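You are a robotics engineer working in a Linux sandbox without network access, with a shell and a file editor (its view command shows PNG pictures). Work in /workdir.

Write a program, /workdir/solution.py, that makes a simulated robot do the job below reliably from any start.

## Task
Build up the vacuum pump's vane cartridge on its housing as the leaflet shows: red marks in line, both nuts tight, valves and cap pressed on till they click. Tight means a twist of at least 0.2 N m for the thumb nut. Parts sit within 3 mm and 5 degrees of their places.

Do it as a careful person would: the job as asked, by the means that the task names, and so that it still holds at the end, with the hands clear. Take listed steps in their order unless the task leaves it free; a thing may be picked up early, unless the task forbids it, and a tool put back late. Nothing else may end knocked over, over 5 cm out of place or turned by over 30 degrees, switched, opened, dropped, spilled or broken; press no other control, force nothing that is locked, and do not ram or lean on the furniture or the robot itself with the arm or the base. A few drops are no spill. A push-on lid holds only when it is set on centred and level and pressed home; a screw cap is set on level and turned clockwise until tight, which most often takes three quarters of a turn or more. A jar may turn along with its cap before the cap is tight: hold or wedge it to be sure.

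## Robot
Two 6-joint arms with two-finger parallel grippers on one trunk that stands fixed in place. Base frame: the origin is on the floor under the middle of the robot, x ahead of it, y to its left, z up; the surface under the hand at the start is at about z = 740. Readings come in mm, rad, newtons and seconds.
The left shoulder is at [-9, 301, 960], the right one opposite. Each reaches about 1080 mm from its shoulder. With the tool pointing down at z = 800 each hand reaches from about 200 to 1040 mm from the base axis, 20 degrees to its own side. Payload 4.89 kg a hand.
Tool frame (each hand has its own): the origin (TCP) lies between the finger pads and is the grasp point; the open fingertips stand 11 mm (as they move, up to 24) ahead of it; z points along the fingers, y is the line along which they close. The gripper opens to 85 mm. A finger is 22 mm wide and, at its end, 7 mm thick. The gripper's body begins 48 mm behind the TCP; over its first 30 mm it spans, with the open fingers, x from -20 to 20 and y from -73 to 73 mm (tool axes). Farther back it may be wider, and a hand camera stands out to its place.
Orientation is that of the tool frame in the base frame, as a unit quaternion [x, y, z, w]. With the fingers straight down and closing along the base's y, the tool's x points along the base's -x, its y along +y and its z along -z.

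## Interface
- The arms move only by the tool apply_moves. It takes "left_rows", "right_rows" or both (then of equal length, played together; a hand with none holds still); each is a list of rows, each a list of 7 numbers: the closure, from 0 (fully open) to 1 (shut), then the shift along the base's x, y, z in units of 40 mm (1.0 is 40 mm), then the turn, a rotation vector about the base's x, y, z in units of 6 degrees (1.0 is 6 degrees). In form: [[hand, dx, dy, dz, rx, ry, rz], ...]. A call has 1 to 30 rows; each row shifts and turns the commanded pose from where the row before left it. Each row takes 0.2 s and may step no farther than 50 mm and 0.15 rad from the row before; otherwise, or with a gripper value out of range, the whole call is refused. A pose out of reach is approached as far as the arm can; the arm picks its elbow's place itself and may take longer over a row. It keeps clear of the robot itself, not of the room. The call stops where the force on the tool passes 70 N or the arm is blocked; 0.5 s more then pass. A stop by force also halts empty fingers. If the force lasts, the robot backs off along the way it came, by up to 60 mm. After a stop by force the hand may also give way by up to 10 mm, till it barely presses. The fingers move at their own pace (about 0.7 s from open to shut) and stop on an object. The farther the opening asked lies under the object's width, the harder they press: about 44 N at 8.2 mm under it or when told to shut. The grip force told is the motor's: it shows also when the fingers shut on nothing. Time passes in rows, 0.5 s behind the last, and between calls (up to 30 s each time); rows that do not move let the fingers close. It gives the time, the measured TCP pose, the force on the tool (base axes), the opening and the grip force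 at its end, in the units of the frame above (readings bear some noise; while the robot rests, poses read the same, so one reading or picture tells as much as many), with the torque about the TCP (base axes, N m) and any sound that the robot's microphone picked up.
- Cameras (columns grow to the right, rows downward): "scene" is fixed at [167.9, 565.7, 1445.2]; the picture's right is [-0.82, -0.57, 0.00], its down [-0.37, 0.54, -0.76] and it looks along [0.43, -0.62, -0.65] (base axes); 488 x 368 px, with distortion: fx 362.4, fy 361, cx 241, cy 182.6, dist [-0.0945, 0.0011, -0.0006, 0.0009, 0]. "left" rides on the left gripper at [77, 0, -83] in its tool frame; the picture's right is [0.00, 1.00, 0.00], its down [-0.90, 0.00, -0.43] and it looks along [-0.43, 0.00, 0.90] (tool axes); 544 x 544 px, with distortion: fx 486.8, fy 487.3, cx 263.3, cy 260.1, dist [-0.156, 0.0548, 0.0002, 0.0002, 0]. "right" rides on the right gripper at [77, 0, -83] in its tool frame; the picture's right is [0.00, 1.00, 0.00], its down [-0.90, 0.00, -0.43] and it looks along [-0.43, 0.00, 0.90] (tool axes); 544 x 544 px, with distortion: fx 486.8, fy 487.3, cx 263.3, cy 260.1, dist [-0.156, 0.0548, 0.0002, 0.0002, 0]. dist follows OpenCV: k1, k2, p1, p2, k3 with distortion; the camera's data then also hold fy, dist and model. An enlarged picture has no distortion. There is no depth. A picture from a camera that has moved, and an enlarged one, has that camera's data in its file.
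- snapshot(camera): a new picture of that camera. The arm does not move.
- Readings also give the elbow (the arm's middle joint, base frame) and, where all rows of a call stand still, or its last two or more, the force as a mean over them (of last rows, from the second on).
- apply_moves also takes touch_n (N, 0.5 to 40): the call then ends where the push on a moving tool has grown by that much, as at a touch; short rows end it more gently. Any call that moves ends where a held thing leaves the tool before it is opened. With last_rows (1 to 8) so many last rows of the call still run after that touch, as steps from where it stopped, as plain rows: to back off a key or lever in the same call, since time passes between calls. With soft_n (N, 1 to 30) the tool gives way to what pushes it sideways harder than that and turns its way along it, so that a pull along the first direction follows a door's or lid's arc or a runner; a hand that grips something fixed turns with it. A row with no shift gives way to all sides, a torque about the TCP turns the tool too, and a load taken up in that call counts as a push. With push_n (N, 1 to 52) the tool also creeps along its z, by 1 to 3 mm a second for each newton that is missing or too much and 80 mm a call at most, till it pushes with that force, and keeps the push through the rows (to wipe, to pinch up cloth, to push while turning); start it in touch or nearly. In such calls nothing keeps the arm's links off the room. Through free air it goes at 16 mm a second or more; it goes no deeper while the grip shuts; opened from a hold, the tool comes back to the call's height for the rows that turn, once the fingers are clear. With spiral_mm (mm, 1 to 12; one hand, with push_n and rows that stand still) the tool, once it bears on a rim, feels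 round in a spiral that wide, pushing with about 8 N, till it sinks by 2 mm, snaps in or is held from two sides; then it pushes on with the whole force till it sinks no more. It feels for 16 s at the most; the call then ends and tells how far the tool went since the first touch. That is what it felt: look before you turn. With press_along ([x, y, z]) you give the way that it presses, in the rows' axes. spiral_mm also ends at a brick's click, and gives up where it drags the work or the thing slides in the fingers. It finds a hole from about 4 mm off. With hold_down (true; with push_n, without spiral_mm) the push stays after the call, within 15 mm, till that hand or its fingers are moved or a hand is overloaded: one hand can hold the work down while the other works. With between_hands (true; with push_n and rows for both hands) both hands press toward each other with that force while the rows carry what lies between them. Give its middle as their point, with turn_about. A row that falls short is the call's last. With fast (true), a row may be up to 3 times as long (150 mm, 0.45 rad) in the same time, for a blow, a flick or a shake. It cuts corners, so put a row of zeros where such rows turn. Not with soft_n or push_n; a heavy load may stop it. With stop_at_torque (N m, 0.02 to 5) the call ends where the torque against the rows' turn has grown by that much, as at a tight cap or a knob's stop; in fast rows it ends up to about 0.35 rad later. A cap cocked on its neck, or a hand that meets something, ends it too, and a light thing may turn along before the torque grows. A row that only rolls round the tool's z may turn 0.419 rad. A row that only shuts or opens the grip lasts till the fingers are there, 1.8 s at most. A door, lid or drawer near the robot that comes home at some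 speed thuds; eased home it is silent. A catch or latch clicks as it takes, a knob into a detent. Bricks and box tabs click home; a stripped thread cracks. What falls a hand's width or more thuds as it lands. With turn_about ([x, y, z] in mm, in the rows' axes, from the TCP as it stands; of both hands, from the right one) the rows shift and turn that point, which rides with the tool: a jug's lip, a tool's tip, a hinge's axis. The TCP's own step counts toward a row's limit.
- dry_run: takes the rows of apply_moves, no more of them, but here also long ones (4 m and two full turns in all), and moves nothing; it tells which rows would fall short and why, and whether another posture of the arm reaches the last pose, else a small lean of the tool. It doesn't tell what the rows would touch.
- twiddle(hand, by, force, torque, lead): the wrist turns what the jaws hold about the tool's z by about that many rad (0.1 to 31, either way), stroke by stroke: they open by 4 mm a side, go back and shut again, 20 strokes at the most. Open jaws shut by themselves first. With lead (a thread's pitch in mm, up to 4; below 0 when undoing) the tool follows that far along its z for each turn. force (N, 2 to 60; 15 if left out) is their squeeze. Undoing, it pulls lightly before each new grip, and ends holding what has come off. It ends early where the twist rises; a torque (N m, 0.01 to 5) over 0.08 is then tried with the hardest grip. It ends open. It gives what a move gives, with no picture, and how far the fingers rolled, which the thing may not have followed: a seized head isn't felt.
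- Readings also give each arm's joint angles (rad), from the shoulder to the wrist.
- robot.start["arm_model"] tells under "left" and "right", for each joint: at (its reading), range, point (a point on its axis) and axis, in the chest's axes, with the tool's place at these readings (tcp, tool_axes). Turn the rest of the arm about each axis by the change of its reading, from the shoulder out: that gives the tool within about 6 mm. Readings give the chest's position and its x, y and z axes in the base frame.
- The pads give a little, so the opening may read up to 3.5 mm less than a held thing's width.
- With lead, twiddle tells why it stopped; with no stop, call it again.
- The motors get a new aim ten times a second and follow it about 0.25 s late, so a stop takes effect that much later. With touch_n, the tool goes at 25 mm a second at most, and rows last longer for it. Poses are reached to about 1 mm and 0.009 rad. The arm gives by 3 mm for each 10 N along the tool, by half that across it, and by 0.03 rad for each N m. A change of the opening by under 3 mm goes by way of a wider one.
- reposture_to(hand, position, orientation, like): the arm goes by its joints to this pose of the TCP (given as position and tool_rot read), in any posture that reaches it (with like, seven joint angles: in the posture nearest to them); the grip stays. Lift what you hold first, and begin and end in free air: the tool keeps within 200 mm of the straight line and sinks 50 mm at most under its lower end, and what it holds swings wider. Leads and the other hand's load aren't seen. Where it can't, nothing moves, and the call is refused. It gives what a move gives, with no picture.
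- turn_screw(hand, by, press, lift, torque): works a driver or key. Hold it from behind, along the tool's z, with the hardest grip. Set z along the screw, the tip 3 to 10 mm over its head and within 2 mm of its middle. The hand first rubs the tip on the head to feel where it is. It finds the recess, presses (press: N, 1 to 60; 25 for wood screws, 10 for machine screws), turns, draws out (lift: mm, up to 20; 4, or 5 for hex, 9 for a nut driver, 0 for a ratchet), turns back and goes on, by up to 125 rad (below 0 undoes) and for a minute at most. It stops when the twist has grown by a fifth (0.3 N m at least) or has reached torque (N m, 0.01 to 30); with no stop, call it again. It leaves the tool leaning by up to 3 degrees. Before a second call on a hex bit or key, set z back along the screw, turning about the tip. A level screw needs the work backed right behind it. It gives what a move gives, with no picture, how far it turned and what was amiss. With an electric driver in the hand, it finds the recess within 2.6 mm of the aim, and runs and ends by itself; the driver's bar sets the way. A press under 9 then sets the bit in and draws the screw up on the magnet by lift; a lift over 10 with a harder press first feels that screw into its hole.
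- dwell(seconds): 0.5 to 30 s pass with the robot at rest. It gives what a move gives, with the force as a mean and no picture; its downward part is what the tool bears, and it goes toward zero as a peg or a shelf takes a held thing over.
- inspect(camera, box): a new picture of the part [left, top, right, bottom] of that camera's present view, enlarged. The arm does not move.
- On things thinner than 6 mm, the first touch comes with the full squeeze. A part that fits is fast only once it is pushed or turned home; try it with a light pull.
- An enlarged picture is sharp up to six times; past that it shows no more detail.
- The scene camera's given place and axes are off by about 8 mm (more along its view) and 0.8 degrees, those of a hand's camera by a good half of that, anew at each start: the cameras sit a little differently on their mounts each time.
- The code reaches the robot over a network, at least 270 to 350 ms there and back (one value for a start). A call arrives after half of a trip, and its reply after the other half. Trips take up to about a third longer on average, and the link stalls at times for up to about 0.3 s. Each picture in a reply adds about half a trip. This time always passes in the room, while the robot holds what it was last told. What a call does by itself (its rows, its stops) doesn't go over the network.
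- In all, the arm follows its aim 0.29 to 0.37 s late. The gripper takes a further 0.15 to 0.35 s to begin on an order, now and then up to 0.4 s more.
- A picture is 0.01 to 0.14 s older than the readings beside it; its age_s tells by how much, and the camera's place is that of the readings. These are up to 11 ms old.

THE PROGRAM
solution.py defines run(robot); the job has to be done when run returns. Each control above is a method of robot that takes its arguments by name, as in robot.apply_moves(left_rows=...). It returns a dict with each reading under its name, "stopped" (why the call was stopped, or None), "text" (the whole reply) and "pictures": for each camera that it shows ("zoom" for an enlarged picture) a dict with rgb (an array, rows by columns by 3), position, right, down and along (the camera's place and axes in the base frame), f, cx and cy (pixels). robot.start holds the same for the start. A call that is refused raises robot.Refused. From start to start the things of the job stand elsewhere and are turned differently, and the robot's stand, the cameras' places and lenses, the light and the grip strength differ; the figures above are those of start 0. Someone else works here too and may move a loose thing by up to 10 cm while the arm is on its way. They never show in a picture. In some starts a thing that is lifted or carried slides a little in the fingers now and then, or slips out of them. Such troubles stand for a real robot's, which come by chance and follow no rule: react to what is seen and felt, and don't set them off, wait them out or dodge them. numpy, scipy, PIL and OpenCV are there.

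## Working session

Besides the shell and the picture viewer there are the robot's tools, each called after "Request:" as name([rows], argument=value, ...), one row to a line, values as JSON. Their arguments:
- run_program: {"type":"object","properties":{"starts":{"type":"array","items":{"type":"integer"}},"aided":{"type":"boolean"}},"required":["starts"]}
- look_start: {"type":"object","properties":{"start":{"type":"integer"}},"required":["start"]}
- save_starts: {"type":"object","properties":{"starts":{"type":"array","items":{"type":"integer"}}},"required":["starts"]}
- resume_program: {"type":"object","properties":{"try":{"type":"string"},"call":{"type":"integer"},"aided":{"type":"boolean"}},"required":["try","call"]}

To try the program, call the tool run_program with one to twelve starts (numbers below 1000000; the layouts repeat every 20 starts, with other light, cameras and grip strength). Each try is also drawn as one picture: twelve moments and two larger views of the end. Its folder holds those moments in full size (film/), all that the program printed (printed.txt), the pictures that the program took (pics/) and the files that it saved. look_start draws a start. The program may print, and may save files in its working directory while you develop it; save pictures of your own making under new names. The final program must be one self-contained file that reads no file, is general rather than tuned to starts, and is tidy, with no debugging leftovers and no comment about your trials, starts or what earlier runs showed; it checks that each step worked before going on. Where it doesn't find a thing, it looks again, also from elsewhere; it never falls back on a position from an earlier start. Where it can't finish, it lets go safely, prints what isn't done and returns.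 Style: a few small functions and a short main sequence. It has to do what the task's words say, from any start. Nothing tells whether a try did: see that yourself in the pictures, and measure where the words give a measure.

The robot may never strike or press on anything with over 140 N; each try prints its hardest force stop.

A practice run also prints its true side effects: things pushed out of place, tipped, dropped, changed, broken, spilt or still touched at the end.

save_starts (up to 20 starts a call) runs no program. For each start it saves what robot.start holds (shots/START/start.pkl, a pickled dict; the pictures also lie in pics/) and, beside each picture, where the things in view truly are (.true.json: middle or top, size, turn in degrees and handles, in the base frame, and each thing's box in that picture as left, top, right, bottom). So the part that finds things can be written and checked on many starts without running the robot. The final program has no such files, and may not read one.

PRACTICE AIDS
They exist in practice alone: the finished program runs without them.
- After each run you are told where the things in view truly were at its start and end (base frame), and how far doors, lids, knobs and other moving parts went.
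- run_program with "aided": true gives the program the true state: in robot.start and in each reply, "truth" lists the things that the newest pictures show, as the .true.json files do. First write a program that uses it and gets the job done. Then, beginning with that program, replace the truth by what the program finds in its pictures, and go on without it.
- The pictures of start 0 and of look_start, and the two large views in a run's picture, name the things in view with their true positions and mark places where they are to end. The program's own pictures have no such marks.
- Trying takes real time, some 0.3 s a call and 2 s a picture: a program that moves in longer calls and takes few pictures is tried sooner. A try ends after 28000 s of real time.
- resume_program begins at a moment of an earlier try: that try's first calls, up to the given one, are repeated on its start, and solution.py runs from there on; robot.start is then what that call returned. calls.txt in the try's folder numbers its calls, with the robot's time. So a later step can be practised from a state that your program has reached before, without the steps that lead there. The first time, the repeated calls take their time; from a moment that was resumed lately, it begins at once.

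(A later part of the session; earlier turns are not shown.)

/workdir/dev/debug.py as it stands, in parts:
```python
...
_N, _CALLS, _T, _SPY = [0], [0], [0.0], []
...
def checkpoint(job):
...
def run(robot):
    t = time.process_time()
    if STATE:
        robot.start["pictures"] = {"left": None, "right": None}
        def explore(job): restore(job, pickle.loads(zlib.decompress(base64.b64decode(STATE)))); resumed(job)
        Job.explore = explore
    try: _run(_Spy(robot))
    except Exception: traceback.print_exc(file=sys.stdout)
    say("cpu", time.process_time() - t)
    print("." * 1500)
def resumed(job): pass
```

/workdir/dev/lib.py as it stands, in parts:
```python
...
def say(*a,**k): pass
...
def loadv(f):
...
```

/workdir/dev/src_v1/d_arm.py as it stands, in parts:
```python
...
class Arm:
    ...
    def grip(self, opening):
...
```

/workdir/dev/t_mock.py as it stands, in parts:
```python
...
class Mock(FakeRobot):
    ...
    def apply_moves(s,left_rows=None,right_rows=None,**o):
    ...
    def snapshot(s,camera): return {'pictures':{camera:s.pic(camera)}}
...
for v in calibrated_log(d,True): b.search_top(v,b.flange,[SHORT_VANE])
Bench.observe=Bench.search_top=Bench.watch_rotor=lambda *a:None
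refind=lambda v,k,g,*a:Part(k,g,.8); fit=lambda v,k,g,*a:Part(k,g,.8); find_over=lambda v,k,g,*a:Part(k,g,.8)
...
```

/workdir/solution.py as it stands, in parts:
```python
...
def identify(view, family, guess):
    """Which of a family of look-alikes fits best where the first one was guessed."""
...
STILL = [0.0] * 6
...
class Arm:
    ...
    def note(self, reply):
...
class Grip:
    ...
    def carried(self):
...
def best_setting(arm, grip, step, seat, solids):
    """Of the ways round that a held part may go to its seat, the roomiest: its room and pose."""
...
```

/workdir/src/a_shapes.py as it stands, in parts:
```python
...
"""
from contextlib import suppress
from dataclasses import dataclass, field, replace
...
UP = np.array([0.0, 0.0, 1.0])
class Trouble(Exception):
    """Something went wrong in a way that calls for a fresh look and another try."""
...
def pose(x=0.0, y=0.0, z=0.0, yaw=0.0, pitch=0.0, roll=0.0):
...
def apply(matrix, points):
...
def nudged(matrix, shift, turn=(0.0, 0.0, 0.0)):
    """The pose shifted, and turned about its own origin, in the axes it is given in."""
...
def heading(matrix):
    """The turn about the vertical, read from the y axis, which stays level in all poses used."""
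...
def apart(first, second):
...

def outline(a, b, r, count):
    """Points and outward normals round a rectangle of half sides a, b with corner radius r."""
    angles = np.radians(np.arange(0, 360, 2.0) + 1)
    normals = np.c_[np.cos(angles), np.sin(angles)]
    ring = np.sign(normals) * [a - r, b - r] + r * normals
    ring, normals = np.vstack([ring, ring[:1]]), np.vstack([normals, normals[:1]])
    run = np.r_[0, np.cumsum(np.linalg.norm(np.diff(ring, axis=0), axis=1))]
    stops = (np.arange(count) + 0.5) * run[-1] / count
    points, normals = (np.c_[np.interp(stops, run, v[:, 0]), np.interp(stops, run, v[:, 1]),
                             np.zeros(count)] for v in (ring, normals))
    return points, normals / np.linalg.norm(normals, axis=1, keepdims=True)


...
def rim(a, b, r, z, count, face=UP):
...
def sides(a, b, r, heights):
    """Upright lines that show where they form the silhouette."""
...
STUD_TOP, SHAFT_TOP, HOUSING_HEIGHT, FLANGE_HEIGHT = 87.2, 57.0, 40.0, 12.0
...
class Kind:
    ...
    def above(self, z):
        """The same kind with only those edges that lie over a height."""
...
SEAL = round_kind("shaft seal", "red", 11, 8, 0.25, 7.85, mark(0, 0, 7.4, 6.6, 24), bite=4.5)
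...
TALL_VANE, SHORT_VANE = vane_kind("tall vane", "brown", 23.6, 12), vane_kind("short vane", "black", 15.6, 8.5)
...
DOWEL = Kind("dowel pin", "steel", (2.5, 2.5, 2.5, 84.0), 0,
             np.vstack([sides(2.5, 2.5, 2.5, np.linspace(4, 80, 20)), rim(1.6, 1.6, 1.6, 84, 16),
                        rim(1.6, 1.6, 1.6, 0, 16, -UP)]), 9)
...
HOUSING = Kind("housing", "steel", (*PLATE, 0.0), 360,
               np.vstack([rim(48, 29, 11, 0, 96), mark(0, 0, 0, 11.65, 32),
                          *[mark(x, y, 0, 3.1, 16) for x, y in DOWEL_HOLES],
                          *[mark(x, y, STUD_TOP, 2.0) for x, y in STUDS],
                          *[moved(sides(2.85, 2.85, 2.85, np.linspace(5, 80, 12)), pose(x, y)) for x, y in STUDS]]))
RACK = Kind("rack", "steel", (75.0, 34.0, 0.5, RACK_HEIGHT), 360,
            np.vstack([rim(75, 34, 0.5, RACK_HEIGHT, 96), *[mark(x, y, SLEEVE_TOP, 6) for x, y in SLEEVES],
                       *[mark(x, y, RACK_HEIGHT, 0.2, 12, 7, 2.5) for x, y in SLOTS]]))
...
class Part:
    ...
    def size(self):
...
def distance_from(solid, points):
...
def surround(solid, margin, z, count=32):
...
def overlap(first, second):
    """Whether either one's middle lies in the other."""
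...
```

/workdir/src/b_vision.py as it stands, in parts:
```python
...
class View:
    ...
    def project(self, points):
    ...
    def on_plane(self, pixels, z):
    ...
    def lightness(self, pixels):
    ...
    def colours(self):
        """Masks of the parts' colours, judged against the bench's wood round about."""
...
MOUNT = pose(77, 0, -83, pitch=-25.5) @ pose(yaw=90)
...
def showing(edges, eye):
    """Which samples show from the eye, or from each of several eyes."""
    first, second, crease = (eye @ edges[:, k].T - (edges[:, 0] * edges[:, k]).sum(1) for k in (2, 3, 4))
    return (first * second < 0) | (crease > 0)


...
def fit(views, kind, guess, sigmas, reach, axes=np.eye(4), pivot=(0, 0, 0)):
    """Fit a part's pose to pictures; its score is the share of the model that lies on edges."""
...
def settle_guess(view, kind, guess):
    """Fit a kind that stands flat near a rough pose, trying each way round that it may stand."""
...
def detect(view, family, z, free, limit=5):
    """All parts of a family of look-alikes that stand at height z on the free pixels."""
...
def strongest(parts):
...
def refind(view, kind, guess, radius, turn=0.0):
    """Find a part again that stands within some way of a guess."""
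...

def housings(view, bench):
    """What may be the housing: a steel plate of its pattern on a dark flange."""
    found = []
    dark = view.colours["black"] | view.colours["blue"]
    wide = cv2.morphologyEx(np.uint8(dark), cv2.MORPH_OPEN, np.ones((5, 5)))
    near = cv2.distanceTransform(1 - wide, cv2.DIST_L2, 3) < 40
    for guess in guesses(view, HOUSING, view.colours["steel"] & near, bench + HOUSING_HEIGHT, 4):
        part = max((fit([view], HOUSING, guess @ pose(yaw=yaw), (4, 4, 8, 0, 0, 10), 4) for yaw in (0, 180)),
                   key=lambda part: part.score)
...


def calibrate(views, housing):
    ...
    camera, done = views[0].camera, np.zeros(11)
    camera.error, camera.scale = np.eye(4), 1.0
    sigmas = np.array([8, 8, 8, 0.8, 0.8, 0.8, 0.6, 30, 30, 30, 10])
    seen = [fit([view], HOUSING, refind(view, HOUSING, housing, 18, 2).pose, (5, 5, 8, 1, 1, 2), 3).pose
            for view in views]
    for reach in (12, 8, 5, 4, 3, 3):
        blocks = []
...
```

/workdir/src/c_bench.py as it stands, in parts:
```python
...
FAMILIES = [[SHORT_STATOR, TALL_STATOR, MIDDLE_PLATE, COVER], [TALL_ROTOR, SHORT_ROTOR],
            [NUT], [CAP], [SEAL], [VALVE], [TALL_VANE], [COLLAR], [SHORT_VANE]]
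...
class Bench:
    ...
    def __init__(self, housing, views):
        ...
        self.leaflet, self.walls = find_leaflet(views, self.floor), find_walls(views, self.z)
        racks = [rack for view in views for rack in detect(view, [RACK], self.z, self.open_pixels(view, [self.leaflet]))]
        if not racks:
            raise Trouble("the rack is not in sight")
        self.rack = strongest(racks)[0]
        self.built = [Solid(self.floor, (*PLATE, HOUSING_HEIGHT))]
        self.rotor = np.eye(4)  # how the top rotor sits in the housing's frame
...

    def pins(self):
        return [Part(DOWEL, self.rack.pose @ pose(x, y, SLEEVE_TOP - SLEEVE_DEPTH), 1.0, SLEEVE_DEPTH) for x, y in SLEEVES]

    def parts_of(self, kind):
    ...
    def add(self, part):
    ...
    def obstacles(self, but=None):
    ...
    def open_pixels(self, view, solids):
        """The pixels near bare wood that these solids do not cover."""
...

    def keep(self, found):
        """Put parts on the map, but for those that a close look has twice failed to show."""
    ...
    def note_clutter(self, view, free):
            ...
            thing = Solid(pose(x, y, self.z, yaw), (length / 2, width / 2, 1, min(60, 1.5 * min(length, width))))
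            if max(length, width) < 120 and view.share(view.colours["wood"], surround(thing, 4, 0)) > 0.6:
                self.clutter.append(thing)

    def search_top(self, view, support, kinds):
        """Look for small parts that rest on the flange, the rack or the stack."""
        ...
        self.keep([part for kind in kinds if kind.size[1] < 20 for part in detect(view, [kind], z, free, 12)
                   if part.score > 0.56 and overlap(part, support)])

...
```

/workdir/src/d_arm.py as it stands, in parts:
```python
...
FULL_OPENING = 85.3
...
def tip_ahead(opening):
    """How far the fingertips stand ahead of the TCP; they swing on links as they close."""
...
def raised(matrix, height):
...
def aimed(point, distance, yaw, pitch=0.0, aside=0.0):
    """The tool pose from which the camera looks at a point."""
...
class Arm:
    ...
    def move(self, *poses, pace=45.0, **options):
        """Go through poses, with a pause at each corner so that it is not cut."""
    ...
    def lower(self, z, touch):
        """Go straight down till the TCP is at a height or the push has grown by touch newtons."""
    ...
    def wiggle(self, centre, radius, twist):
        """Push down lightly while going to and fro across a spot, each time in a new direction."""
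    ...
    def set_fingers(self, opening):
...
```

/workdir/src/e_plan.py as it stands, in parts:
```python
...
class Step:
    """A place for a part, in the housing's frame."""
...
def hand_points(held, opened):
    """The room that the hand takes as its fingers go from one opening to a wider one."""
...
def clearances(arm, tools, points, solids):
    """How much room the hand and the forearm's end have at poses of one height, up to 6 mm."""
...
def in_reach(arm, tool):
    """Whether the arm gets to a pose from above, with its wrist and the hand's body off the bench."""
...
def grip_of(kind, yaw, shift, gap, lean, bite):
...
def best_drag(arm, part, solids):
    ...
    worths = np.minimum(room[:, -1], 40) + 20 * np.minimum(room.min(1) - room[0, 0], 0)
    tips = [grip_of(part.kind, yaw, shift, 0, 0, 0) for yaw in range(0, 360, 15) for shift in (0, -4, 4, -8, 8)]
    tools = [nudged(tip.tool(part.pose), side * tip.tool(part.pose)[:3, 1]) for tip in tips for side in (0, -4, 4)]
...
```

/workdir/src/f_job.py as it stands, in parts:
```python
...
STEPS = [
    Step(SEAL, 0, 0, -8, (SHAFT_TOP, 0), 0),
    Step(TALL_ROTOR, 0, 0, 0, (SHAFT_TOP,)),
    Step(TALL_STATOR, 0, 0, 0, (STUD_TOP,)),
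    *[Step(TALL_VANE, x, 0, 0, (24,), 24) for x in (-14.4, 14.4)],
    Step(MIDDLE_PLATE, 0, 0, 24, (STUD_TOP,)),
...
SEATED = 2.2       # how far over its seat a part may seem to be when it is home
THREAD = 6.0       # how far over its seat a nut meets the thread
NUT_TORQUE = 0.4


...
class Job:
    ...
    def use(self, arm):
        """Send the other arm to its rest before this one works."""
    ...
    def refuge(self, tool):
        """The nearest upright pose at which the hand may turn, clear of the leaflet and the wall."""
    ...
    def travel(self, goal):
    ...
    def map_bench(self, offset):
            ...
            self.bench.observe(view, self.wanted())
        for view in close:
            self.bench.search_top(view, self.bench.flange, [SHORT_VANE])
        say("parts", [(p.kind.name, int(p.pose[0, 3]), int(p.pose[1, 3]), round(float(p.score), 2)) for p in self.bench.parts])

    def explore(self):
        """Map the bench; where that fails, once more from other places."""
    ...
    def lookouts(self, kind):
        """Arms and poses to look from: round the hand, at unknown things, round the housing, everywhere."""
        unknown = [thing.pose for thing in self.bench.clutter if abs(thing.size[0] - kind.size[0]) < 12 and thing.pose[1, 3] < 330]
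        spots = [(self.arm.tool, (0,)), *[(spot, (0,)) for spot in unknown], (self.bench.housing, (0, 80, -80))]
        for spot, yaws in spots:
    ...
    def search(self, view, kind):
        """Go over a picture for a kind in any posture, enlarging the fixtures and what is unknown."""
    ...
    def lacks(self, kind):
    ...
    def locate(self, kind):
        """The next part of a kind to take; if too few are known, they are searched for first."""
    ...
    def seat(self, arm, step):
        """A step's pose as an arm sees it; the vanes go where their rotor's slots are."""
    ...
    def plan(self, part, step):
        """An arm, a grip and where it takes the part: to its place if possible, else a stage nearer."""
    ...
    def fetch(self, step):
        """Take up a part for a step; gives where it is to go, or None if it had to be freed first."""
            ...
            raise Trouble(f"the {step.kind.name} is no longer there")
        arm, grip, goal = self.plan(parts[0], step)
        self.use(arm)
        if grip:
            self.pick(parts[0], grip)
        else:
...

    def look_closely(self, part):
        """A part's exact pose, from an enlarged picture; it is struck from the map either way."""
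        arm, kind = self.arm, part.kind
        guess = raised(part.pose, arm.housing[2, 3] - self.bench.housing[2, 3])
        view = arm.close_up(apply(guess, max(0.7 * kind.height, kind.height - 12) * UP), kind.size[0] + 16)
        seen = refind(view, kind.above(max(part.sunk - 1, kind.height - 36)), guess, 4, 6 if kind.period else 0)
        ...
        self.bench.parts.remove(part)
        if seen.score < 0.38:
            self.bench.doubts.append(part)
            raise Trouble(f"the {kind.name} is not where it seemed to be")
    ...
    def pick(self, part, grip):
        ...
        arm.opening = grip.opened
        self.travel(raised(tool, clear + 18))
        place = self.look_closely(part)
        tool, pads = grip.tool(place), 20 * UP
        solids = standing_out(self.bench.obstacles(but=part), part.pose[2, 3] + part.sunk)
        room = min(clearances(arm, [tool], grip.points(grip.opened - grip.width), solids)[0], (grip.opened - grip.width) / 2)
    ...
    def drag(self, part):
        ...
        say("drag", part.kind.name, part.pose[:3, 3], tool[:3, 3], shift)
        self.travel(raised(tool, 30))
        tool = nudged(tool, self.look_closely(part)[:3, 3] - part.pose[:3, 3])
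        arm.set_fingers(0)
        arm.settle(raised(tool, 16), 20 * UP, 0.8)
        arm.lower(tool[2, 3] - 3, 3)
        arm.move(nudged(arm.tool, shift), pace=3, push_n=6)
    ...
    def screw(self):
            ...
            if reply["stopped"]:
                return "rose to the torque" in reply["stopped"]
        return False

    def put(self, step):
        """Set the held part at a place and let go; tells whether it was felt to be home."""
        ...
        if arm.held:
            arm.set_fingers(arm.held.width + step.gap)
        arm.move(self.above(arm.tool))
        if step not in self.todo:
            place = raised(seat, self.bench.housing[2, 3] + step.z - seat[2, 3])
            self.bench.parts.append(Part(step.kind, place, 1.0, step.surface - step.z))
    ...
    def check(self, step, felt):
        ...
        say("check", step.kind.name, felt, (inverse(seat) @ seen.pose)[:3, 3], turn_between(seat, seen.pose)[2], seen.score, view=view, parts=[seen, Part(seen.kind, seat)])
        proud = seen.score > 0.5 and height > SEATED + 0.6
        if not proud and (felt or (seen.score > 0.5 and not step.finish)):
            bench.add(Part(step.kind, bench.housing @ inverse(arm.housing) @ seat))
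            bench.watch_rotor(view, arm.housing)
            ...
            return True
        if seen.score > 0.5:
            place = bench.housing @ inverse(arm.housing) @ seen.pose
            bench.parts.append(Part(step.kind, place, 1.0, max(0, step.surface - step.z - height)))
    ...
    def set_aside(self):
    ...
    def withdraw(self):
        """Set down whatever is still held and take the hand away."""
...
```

```bash
cd /workdir && python3 - <<'EOF'
def sub(p,*pairs):
    s=open(p).read()
    for a,b in zip(pairs[::2],pairs[1::2]):
        assert s.count(a)==1,(p,a,s.count(a))
        s=s.replace(a,b)
    open(p,'w').write(s)
sub('src/a_shapes.py',"from contextlib import suppress","import re\nfrom contextlib import suppress",
'''def outline(a, b, r, count):''','''@lru_cache(maxsize=500)
def outline(a, b, r, count):''')
sub('src/b_vision.py',
'''    first, second, crease = (eye @ edges[:, k].T - (edges[:, 0] * edges[:, k]).sum(1) for k in (2, 3, 4))
    return (first * second < 0) | (crease > 0)
''','''    first, second, crease = (eye @ edges[:, k].T > (edges[:, 0] * edges[:, k]).sum(1) for k in (2, 3, 4))
    return (first ^ second) | crease
''',
'''def housings(view, bench):''','''def shows_colour(view, part):
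    """Whether a part's place on the stack has the part's colour."""
    kind = part.kind
    if kind.name != SHORT_VANE.name:
        face = surround(part, -min(2.0, kind.size[1] * 0.6), kind.height - 0.3)
        return kind.colour == "steel" or view.share(view.colours[kind.colour], face) > 0.25
    # A black vane shows in its dark slot only by the still darker lines along its sides.
    across = np.array([[(x, y, kind.height) for y in np.linspace(-6, 6, 49)] for x in np.linspace(-2, 2, 9)])
    light = view.lightness(view.project(apply(part.pose, across)))
    say("slot", np.median(light.min(1)) - (np.median(light[:, [0, -1]]) + view.camera.wood[2]) / 2)
    return np.median(light.min(1)) < (np.median(light[:, [0, -1]]) + view.camera.wood[2]) / 2 - 1.65


def housings(view, bench):''',
'''    camera.error, camera.scale = np.eye(4), 1.0
    sigmas = np.array([8, 8, 8, 0.8, 0.8, 0.8, 0.6, 30, 30, 30, 10])
    seen = [fit([view], HOUSING, refind(view, HOUSING, housing, 18, 2).pose, (5, 5, 8, 1, 1, 2), 3).pose
            for view in views]
''','''    sigmas = np.array([15, 15, 25, 1.5, 1.5, 1.5, 0.6, 30, 30, 30, 10])

    def sighted(view, depth):
        camera.error, camera.scale = pose(z=depth), 1.0
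        return fit([view], HOUSING, refind(view, HOUSING, housing, 24, 2).pose, (5, 5, 8, 1, 1, 2), 3)

    depth = max((0, -12, 12, -24, 24), key=lambda depth: sighted(views[1], depth).score)
    seen = [sighted(view, depth).pose for view in views]
''')
sub('src/c_bench.py',
'''        racks = [rack for view in views for rack in detect(view, [RACK], self.z, self.open_pixels(view, [self.leaflet]))]
        if not racks:
            raise Trouble("the rack is not in sight")
        self.rack = strongest(racks)[0]
''','''        self.rack = self.find_rack(views)
''',
'''    def pins(self):''','''    def find_rack(self, views):
        racks = []
        for view in sorted(views, key=lambda view: -view.colours["steel"][:360].sum()):
            racks = strongest(racks + detect(view, [RACK], self.z, self.open_pixels(view, [self.leaflet])))
            if racks and racks[0].score > 0.7:
                break
        if not racks:
            raise Trouble("the rack is not in sight")
        return racks[0]

    def pins(self):''',
'''                   if part.score > 0.56 and overlap(part, support)])''','''                   if part.score > 0.56 and distance_from(support, raised(part.pose, -9)[:3, 3]) < -1.5])''',
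'''    def keep(self, found):''','''    def visible(self, part, tool):
        """The share of a part that the camera sees past other things from a tool pose."""
        points = np.vstack([surround(part, -1, z, 8) for z in (part.sunk + 2, part.size[3])])
        rays = points + np.linspace(0.02, 1, 40)[:, None, None] * ((tool @ MOUNT)[:3, 3] - points)
        return np.mean(np.min([distance_from(solid, rays).min(0) for solid in self.obstacles(but=part)], axis=0) > 0)

    def keep(self, found):''')
s=open('src/e_plan.py').read()
a=s.index("    tips = [grip_of(part.kind, yaw, shift, 0, 0, 0)")
s=s[:a]+'''    tips = [grip_of(part.kind, yaw, shift, 0, 0, 0).tool(part.pose) for yaw in range(0, 360, 15) for shift in (0, -7, 7)]
    tools = [tip @ pose(y=side) for tip in tips if in_reach(arm, tip) for side in (0, -4, 4)]
    tools = [tool for tool in tools if clearances(arm, [tool], hand_points(0, 0), solids)[0] > 1]
    tools = sorted(tools, key=lambda tool: apart(tool, part.pose))[:40]
    for shift in shifts[np.argsort(-worths)[:4]] if tools else ():
        rooms = np.min([clearances(arm, [nudged(tool, share * shift) for tool in tools], hand_points(0, 0), solids)
                        for share in (0, 0.5, 1)], axis=0)
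        best = np.argmax(np.minimum(rooms, 3) - [0.15 * apart(tool, part.pose) for tool in tools])
        if rooms[best] > 1:
            return tools[best], shift
    return None
'''
open('src/e_plan.py','w').write(s)
sub('src/f_job.py',
"Step(SEAL, 0, 0, -8, (SHAFT_TOP, 0), 0),","Step(SEAL, 0, 0, -9, (SHAFT_TOP, 0), 0),",
"NUT_TORQUE = 0.4\n","NUT_TORQUE, TIGHT = 0.35, 0.27  # N m: the twist asked for, and the least that is accepted\n",
'''        for view in close:
            self.bench.search_top(view, self.bench.flange, [SHORT_VANE])
''','''        for view in close:
            if self.lacks(SHORT_VANE):
                self.bench.search_top(view, self.bench.flange, [SHORT_VANE])
''',
'''    def look_closely(self, part):
        """A part's exact pose, from an enlarged picture; it is struck from the map either way."""
        arm, kind = self.arm, part.kind
        guess = raised(part.pose, arm.housing[2, 3] - self.bench.housing[2, 3])
''','''    def look_closely(self, part, *tools):
        """A part's exact pose, seen from a given pose or a better one; it is struck from the map."""
        arm, kind = self.arm, part.kind
        guess = raised(part.pose, arm.housing[2, 3] - self.bench.housing[2, 3])
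        others = [self.refuge(self.above(aimed(guess[:3, 3], 230, yaw))) for yaw in (0, 45, -45, 90, -90, 130, -130)]
        tool = max([*tools, *filter(arm.reaches, others)], key=lambda tool: min(0.7, self.bench.visible(part, tool)))
        if any(tool is other for other in others):
            arm.opening = FULL_OPENING
        self.travel(tool)
''',
'''        self.travel(raised(tool, clear + 18))
        place = self.look_closely(part)
        tool, pads = grip.tool(place), 20 * UP
''','''        place = self.look_closely(part, raised(tool, clear + 18))
        tool, pads = grip.tool(place), 20 * UP
        if arm.opening != grip.opened:
            arm.opening = grip.opened
            self.travel(raised(tool, clear + 18))
''',
'''        self.travel(raised(tool, 30))
        tool = nudged(tool, self.look_closely(part)[:3, 3] - part.pose[:3, 3])
        arm.set_fingers(0)
''','''        tool = nudged(tool, self.look_closely(part)[:3, 3] - part.pose[:3, 3])
        arm.opening = 0.0
        self.travel(raised(tool, 30))
''',
'''                return "rose to the torque" in reply["stopped"]
        return False
''','''                slipped_at = re.search(r"about ([\\d.]+) N m", reply["stopped"])
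                return float(slipped_at[1]) > TIGHT if slipped_at else "rose to the torque" in reply["stopped"]
        return False

    def tamp(self, seat):
        """Press the seal flush with the fingertips, as it may have cocked on its pocket's rim."""
        arm = self.arm
        arm.move(raised(arm.tool, 10))
        arm.set_fingers(16)
        flush = arm.housing[2, 3] + tip_ahead(16)
        arm.lower(flush - 2, 8)
        say("tamped", arm.tool[2, 3] - flush)
        if arm.tool[2, 3] > flush + 1.8:
            arm.wiggle(seat[:2, 3], 1.2, 0)
            say("wiggled", arm.tool[2, 3] - flush)
''',
'''            arm.set_fingers(arm.held.width + step.gap)
''','''            arm.set_fingers(arm.held.width + step.gap)
        if step is STEPS[0]:
            self.tamp(seat)
''',
'''        proud = seen.score > 0.5 and height > SEATED + 0.6
        if not proud and (felt or (seen.score > 0.5 and not step.finish)):
''','''        there = seen.score > 0.5 and height > -SEATED and shows_colour(view, seen)
        proud = there and height > SEATED + 0.6
        if not proud and (shows_colour(view, Part(step.kind, seat)) if felt else there and not step.finish):
''',
'''        if seen.score > 0.5:
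            place = bench''','''        if there:
            place = bench''')
EOF
export OMP_NUM_THREADS=1 OPENBLAS_NUM_THREADS=1; time python3 dev/t_map.py 21 22 23 24 25 26 27 29 30 32 33 35
```

```text
21: R [715.79 -60.8  779.3 ] L [715.16 -59.76 780.17] t [ 0.  4.  4.  6. 21. 10.] mem [88, 163, 165, 208, 210, 210]
    clutter []
22: R [715.45 -58.87 779.67] L [717.2  -59.08 780.17] t [ 1.  4.  4.  5. 20. 16.] mem [88, 166, 167, 209, 212, 212]
    clutter []
23: R [716.95819405 -59.75649502 779.4353188 ] L [715.97916746 -61.05841848 780.01790561] t [ 0.  4.  5.  5. 18. 10.] mem [88, 168, 168, 197, 219, 219]
    clutter []
24: R [816.71238601 -59.2433733  779.5884562 ] L [816.86621817 -60.34021914 780.94386038] t [ 0.  4.  4.  5. 26. 13.] mem [88, 166, 170, 211, 217, 217]
    clutter [(316, -301, 35, 59), (243, -400, 23, 15), (308, -350, 74, 86)]
25: R [715.17250435 -59.15405135 779.69572727] L [716.5261378  -59.12089232 779.75745091] t [ 1.  5.  5.  5. 18. 13.] mem [88, 163, 167, 209, 219, 221]
    clutter []
26: R [715.65777135 -60.43893027 779.18598459] L [714.73115055 -59.22808457 780.27029887] t [ 1.  4.  4.  5. 18. 15.] mem [88, 169, 169, 202, 215, 216]
    clutter []
27: R [ 716.12782735 -160.5511068   779.15908501] L [ 715.25767902 -159.65670324  779.81635837] t [ 1.  6.  5.  5. 31. 11.] mem [88, 168, 168, 208, 215, 216]
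    clutter []
29: R [717.0472353  -60.5331845  779.63891085] L [715.42180885 -61.15691521 780.33004097] t [ 0.  4.  4.  5. 25. 15.] mem [88, 164, 166, 202, 223, 223]
   tall rotor [(0.88, 567, 282, 739), (0.87, 520, 177, 739)]; short rotor [];  clutter [(242, -366, 7, 4)]
30: R [714.937763   -60.43463435 779.44225176] L [715.36145347 -58.83762644 780.14086751] t [ 1.  6.  5.  4. 26. 13.] mem [88, 166, 166, 205, 218, 218]
   thumb nut [(0.82, 504, -385, 739), (0.79, 785, -50, 739), (0.52, 586, 478, 739)];  clutter []
32: R [816.19664327 -60.97694953 778.92015514] L [815.14286774 -60.24768318 780.44274637] t [ 1.  5.  4.  5. 26. 12.] mem [88, 168, 168, 210, 217, 217]
   short vane [(0.67, 614, -257, 738)];  clutter [(269, -401, 40, 21), (330, -354, 86, 50), (950, -336, 11, 17), (339, 20, 2, 2), (338, 41, 2, 3), (337, 7, 2, 2), (338, -3, 3, 3), (338, 31, 5, 5)]
33: R [717.13661194 -60.03360901 779.73476615] L [715.93288953 -60.53607046 779.96406694] t [ 1.  6.  5.  7. 29. 18.] mem [88, 168, 172, 209, 217, 217]
    clutter [(238, -385, 5, 3)]
35: R [816.37346437 -61.08147245 779.53847723] L [815.13988376 -60.09890685 780.43822831] t [ 1.  3.  5.  8. 33. 16.] mem [88, 166, 169, 207, 216, 220]
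    clutter [(281, -409, 23, 94), (287, 97, 2, 2)]
real	5m29.510s
user	10m21.664s
sys	0m10.737s
```

```bash
cd /workdir && cat > dev/sub.py <<'EOF'
def sub(p,*pairs):
    s=open(p).read()
    for a,b in zip(pairs[::2],pairs[1::2]):
        assert s.count(a)==1,(p,a,s.count(a))
        s=s.replace(a,b)
    open(p,'w').write(s)
EOF
cat > /tmp/t1.py <<'EOF'
exec(open('/workdir/dev/lib.py').read())
for d in ('013_start23','013_start27','013_start32'):
    for f in sorted(glob.glob(f'runs/{d}/v*.pkl')):
        label,v,ps=loadv(f)
        k=ps[0].kind if ps else None
        if label!='look' or k.colour!='steel' or k is DOWEL: continue
        fam=[x for x in FAMILIES if k in x][0]
        top=v.project(apply(ps[0].pose,k.height*UP))[None]
        print(d[-2:],k.name,round(ps[0].score,2),[(o.name,round(float(settle_guess(v,o,pose(*v.on_plane(top,ps[0].pose[2,3]+o.height)[0]-o.height*UP,yaw=heading(ps[0].pose))).score),2)) for o in fam])
EOF
export OMP_NUM_THREADS=1 OPENBLAS_NUM_THREADS=1; python3 /tmp/t1.py; python3 dev/mont.py 3 520 runs/013_start23/v0{04,07,18}.jpg
```

```text
23 tall rotor 0.63 [('tall rotor', 0.63), ('short rotor', 0.32)]
23 tall stator 0.66 [('short stator', 0.22), ('tall stator', 0.66), ('middle plate', 0.14), ('end cover', 0.11)]
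23 middle plate 0.77 [('short stator', 0.28), ('tall stator', 0.13), ('middle plate', 0.76), ('end cover', 0.27)]
23 short rotor 0.76 [('tall rotor', 0.45), ('short rotor', 0.76)]
23 short stator 0.73 [('short stator', 0.73), ('tall stator', 0.26), ('middle plate', 0.28), ('end cover', 0.27)]
23 end cover 0.7 [('short stator', 0.27), ('tall stator', 0.13), ('middle plate', 0.41), ('end cover', 0.7)]
27 tall rotor 0.79 [('tall rotor', 0.78), ('short rotor', 0.32)]
27 tall stator 0.66 [('short stator', 0.2), ('tall stator', 0.66), ('middle plate', 0.08), ('end cover', 0.2)]
27 middle plate 0.69 [('short stator', 0.24), ('tall stator', 0.1), ('middle plate', 0.69), ('end cover', 0.27)]
27 short rotor 0.69 [('tall rotor', 0.4), ('short rotor', 0.69)]
27 short stator 0.05 [('short stator', 0.04), ('tall stator', 0.04), ('middle plate', 0.04), ('end cover', 0.04)]
27 short stator 0.64 [('short stator', 0.64), ('tall stator', 0.24), ('middle plate', 0.21), ('end cover', 0.23)]
27 end cover 0.61 [('short stator', 0.28), ('tall stator', 0.19), ('middle plate', 0.31), ('end cover', 0.61)]
32 tall rotor 0.66 [('tall rotor', 0.66), ('short rotor', 0.33)]
32 tall stator 0.65 [('short stator', 0.22), ('tall stator', 0.65), ('middle plate', 0.09), ('end cover', 0.07)]
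32 middle plate 0.75 [('short stator', 0.23), ('tall stator', 0.1), ('middle plate', 0.75), ('end cover', 0.33)]
32 short rotor 0.74 [('tall rotor', 0.37), ('short rotor', 0.74)]
32 short rotor 0.72 [('tall rotor', 0.41), ('short rotor', 0.72)]
32 short stator 0.69 [('short stator', 0.69), ('tall stator', 0.25), ('middle plate', 0.22), ('end cover', 0.24)]
32 short stator 0.73 [('short stator', 0.74), ('tall stator', 0.24), ('middle plate', 0.22), ('end cover', 0.22)]
32 end cover 0.61 [('short stator', 0.29), ('tall stator', 0.15), ('middle plate', 0.3), ('end cover', 0.61)]
```

View /tmp/a.png

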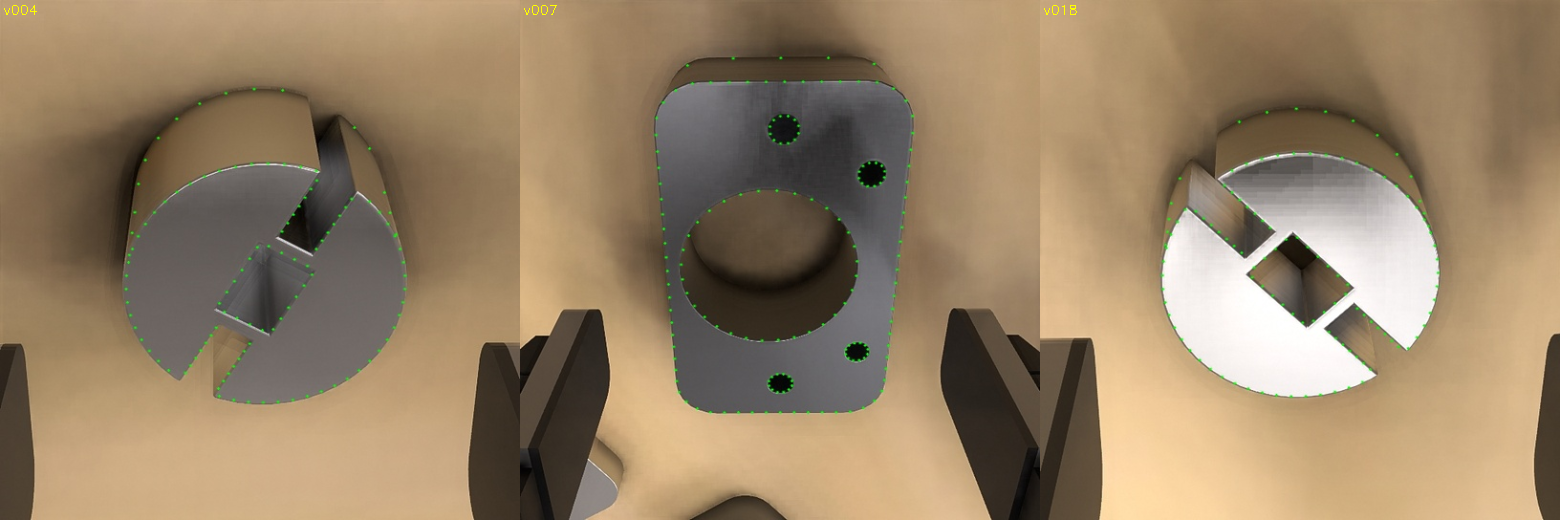

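```bash
cd /workdir && python3 - <<'EOF'
exec(open('dev/sub.py').read())
sub('src/f_job.py',
'''        if seen.score < 0.38:
''','''        for family in FAMILIES[:2]:
            if kind in family:
                rival = identify(view, sorted(family, key=lambda other: other is not kind), seen.pose)
                if rival.score > max(0.5, seen.score + 0.1):
                    self.bench.keep([rival])
                    raise Trouble(f"the {kind.name} is not as it seemed to be")
        if seen.score < 0.42:
''',
'''        unknown = [thing.pose for thing in self.bench.clutter if abs(thing.size[0] - kind.size[0]) < 12 and thing.pose[1, 3] < 330]
''','''        unknown = [thing.pose for thing in self.bench.clutter if thing.pose[1, 3] < 340
                   and abs(max(thing.size[:2]) - max(kind.size[0], kind.height / 2)) < 12]
''',
'''        arm, grip, goal = self.plan(parts[0], step)
        self.use(arm)
''','''        arm, grip, goal = self.plan(parts[0], step)
        say("plan", parts[0].kind.size, parts[0].pose[:3, 3], heading(parts[0].pose), arm.side, grip and ("turn" if grip.turned else "plain"), "direct" if goal is step else goal and (goal.x, goal.y))
        self.use(arm)
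''')
sub('src/c_bench.py',
'''            if max(length, width) < 120 and view.share(view.colours["wood"], surround(thing, 4, 0)) > 0.6:
''','''            if (max(length, width) < 120 and x > self.housing[0, 3] - 430
                    and view.share(view.colours["wood"], surround(thing, 4, 0)) > 0.6):
''')
EOF
cat > dev/harness.py <<'EOF'

# ---- dev only: drop parts on purpose and try to stand them up again
def _truth(name):
    return [(t["centre"], t.get("tilt")) for t in (_SPY[0].truth or []) if t["name"] == name]
def _drop(job, step, rng):
    arm = job.arm
    _, seat = best_setting(arm, arm.held, step, job.seat(arm, step), job.bench.obstacles())
    start, end = job.above(arm.tool), job.above(arm.held.tool(seat))
    rows, at = [], arm.tool
    for p in (start, job.refuge(start), job.refuge(end)):
        if not np.allclose(at, p, rtol=0, atol=[0.02, 0.02, 0.02, 3]): rows += arm.rows(at, p, 45) + [STILL]; at = p
    k = int(rng.integers(3, 7)); rows = (rows + [STILL] * 10)[:k + 4]
    g = [arm.opening] * k + [arm.held.width + 4] * 4
    arm.note(job.robot.apply_moves(**{arm.side + "_rows": [[float(v) for v in (1 - w / FULL_OPENING, *r)] for w, r in zip(g, rows)]}))
    arm.held = None; say("DROPPED", step.kind.name, k, arm.tool[:3, 3])
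def _run(robot):
    job = Job(robot); job.explore(); b = job.bench
    rng = np.random.default_rng(int(robot.start["left_position"][0] * 10))
    picks = list(rng.permutation(TESTS))
    for i in picks:
        if _T[0] > LIMIT: break
        step = STEPS[i]; checkpoint(job); say("== TEST", step.kind.name); t0 = _T[0]
        b.built = b.built[:1]
        for s in STEPS[:i]:
            if s.kind.size[0] > 40: b.add(Part(s.kind, b.housing @ pose(s.x, s.y, s.z)))
        b.bumps, b.doubts, b.upset = [], [], set()
        job.todo = [s for s in STEPS if s.kind is not step.kind] + [step] * max(1, len(b.parts_of(step.kind)))
        dropped, troubled, result = False, False, "FAILED"
        for attempt in range(9):
            try:
                if _T[0] - t0 > 420: result = "TIMEOUT"; break
                if troubled:
                    if not job.arm.held: job.arm.set_fingers(max(job.arm.opening, job.arm.width + 5))
                    job.arm.move(job.above(job.arm.tool))
                    if job.arm.held: job.set_aside()
                troubled = False
                if dropped:
                    job.locate(step.kind)
                    mine = [p for p in b.parts_of(step.kind) if not any(overlap(p, o) for o in others)]
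                    if not mine: result = "NOTFOUND"; break
                    for p in b.parts_of(step.kind): p.score = min(p.score, 0.5) if p not in mine else max(p.score, 0.9)
                _pick = Job.pick
                class Ready(Exception): pass
                def pick(self, part, grip):
                    if dropped and grip.carried.kind is step.kind and not grip.turned and self.plan(part, step)[2] is step:
                        self.arm.opening = grip.opened; tool = grip.tool(part.pose)
                        place = self.look_closely(part, raised(tool, part.kind.bite + 21)); b.parts.append(replace(part, pose=place)); raise Ready()
                    _pick(self, part, grip)
                Job.pick = pick
                try: goal = job.fetch(step)
                except Ready: result = "OK"; break
                finally: Job.pick = _pick
                if goal is step and not dropped:
                    others = list(b.parts_of(step.kind)); _drop(job, step, rng); dropped = troubled = True
                elif goal is step: say("could go in directly"); result = "OK?"; job.set_aside(); break
                elif goal: job.put(goal)
            except Trouble as trouble:
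                print(trouble); troubled = True
            except Missing as trouble:
                result = "MISSING"; break
            except Exception:
                traceback.print_exc(file=sys.stdout); result = "CRASH"; break
        try:
            if job.arm.held: job.set_aside()
            job.arm.move(job.above(job.arm.tool)); job.arm.snapshot()
        except Trouble as trouble: print(trouble)
        say("RESULT", step.kind.name, result, int(_T[0] - t0), _truth(step.kind.name))
    job.withdraw()
TESTS, LIMIT = [0, 1, 6, 2, 5, 3, 3, 8, 8, 11, 11, 13, 15, 17, 18], 900
EOF
cat > build.sh <<'EOF'
#!/bin/sh
cd /workdir; cat src/*.py > solution.py
if [ "$1" = final ]; then sed -i -E '/^ *(say|checkpoint)\(/d' solution.py; else cat dev/debug.py >> solution.py; fi
[ "$1" = drop ] && cat dev/harness.py >> solution.py
python3 -c "exec(open('solution.py').read())"
EOF
sed -i 's/print("." \* 1500)/print("." * 1100)/' dev/debug.py
sed -i 's/^Bench.observe=/shows_colour=lambda *a:True; identify=lambda v,f,g:Part(f[0],g,.8)\nBench.observe=/' dev/t_mock.py
export OMP_NUM_THREADS=1 OPENBLAS_NUM_THREADS=1; python3 dev/t_mock.py 9 2>&1 | tail -22 | tr '\n' ';'
```

```text
shaft seal right 35s 16 cpu 0.6;tall rotor left 34s 12 cpu 0.7;tall stator right 42s 14 cpu 0.3;tall vane right 29s 11 cpu 1.6;tall vane right 29s 11 cpu 1.4;middle plate right 30s 11 cpu 0.2;short rotor left 30s 12 cpu 0.5;short stator left 31s 11 cpu 0.2;short vane right 57s 22 cpu 15.9;short vane right 30s 11 cpu 0.4;end cover right 28s 11 cpu 0.2;dowel pin right 28s 11 cpu 0.4;dowel pin right 28s 11 cpu 0.5;spacer collar right 25s 11 cpu 0.5;spacer collar right 25s 11 cpu 0.5;thumb nut right 75s 11 cpu 0.5;thumb nut right 73s 11 cpu 0.5;bearing cap right 29s 12 cpu 0.9;exhaust valve right 25s 12 cpu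 9.1;exhaust valve right 27s 12 cpu 25.0;714.0500000000037 245;
```

```bash
cd /workdir && ls -la . src dev && wc -l src/*.py dev/*.py && cat build.sh
```

```text
.:
total 124
drwxr-xr-x  8 agent agent  4096 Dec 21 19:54 .
drwxr-xr-x 22 root  root   4096 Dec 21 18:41 ..
-rwxr-xr-x  1 agent agent   266 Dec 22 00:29 build.sh
drwxr-xr-x  4 agent agent  4096 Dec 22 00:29 dev
drwxr-xr-x  2 agent agent  4096 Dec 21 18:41 pics
drwxr-xr-x 40 agent agent  4096 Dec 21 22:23 runs
drwxr-xr-x 22 agent agent  4096 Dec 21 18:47 shots
-rw-r--r--  1 agent agent 85398 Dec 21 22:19 solution.py
drwxr-xr-x  2 agent agent  4096 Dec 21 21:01 src
drwxr-xr-x  3 agent agent  4096 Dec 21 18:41 start0

dev:
total 172
drwxr-xr-x 4 agent agent  4096 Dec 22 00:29 .
drwxr-xr-x 8 agent agent  4096 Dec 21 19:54 ..
-rw-r--r-- 1 agent agent  1745 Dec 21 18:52 base.py
-rw-r--r-- 1 agent agent 14713 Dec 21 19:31 cal.pkl
-rw-r--r-- 1 agent agent  2539 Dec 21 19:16 collect.py
-rw-r--r-- 1 agent agent  4359 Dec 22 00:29 debug.py
-rw-r--r-- 1 agent agent  1023 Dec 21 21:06 exp_head.py
-rw-r--r-- 1 agent agent  3534 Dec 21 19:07 geo.py
-rw-r--r-- 1 agent agent  3977 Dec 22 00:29 harness.py
-rw-r--r-- 1 agent agent  2380 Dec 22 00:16 lib.py
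drwxr-xr-x 2 agent agent  4096 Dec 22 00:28 maps
-rw-r--r-- 1 agent agent   733 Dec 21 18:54 mont.py
-rw-r--r-- 1 agent agent   525 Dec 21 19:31 prep.py
-rw-r--r-- 1 agent agent 57703 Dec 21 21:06 solution_run010.py
drwxr-xr-x 2 agent agent  4096 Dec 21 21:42 src_v1
-rw-r--r-- 1 agent agent   180 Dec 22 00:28 sub.py
-rw-r--r-- 1 agent agent  1011 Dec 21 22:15 t_det.py
-rw-r--r-- 1 agent agent   675 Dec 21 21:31 t_hand.py
-rw-r--r-- 1 agent agent   878 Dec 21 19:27 t_house.py
-rw-r--r-- 1 agent agent  1009 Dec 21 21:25 t_joint.py
-rw-r--r-- 1 agent agent  1421 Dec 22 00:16 t_map.py
-rw-r--r-- 1 agent agent  2645 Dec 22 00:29 t_mock.py
-rw-r--r-- 1 agent agent  1450 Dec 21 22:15 t_plan.py
-rw-r--r-- 1 agent agent  1787 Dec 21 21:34 t_shape.py
-rw-r--r-- 1 agent agent   283 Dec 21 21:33 t_show.py

src:
total 96
drwxr-xr-x 2 agent agent  4096 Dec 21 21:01 .
drwxr-xr-x 8 agent agent  4096 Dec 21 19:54 ..
-rw-r--r-- 1 agent agent 11984 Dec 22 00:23 a_shapes.py
-rw-r--r-- 1 agent agent 20231 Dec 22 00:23 b_vision.py
-rw-r--r-- 1 agent agent 10515 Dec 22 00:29 c_bench.py
-rw-r--r-- 1 agent agent  6963 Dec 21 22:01 d_arm.py
-rw-r--r-- 1 agent agent 10782 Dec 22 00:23 e_plan.py
-rw-r--r-- 1 agent agent 24521 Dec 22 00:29 f_job.py
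   288 src/a_shapes.py
   394 src/b_vision.py
   179 src/c_bench.py
   143 src/d_arm.py
   206 src/e_plan.py
   471 src/f_job.py
    34 dev/base.py
    56 dev/collect.py
    74 dev/debug.py
    16 dev/exp_head.py
    69 dev/geo.py
    69 dev/harness.py
    47 dev/lib.py
    14 dev/mont.py
    12 dev/prep.py
  1201 dev/solution_run010.py
     6 dev/sub.py
    21 dev/t_det.py
    14 dev/t_hand.py
    17 dev/t_house.py
    18 dev/t_joint.py
    21 dev/t_map.py
    47 dev/t_mock.py
    24 dev/t_plan.py
    28 dev/t_shape.py
     5 dev/t_show.py
  3474 total
#!/bin/sh
cd /workdir; cat src/*.py > solution.py
if [ "$1" = final ]; then sed -i -E '/^ *(say|checkpoint)\(/d' solution.py; else cat dev/debug.py >> solution.py; fi
[ "$1" = drop ] && cat dev/harness.py >> solution.py
python3 -c "exec(open('solution.py').read())"
```

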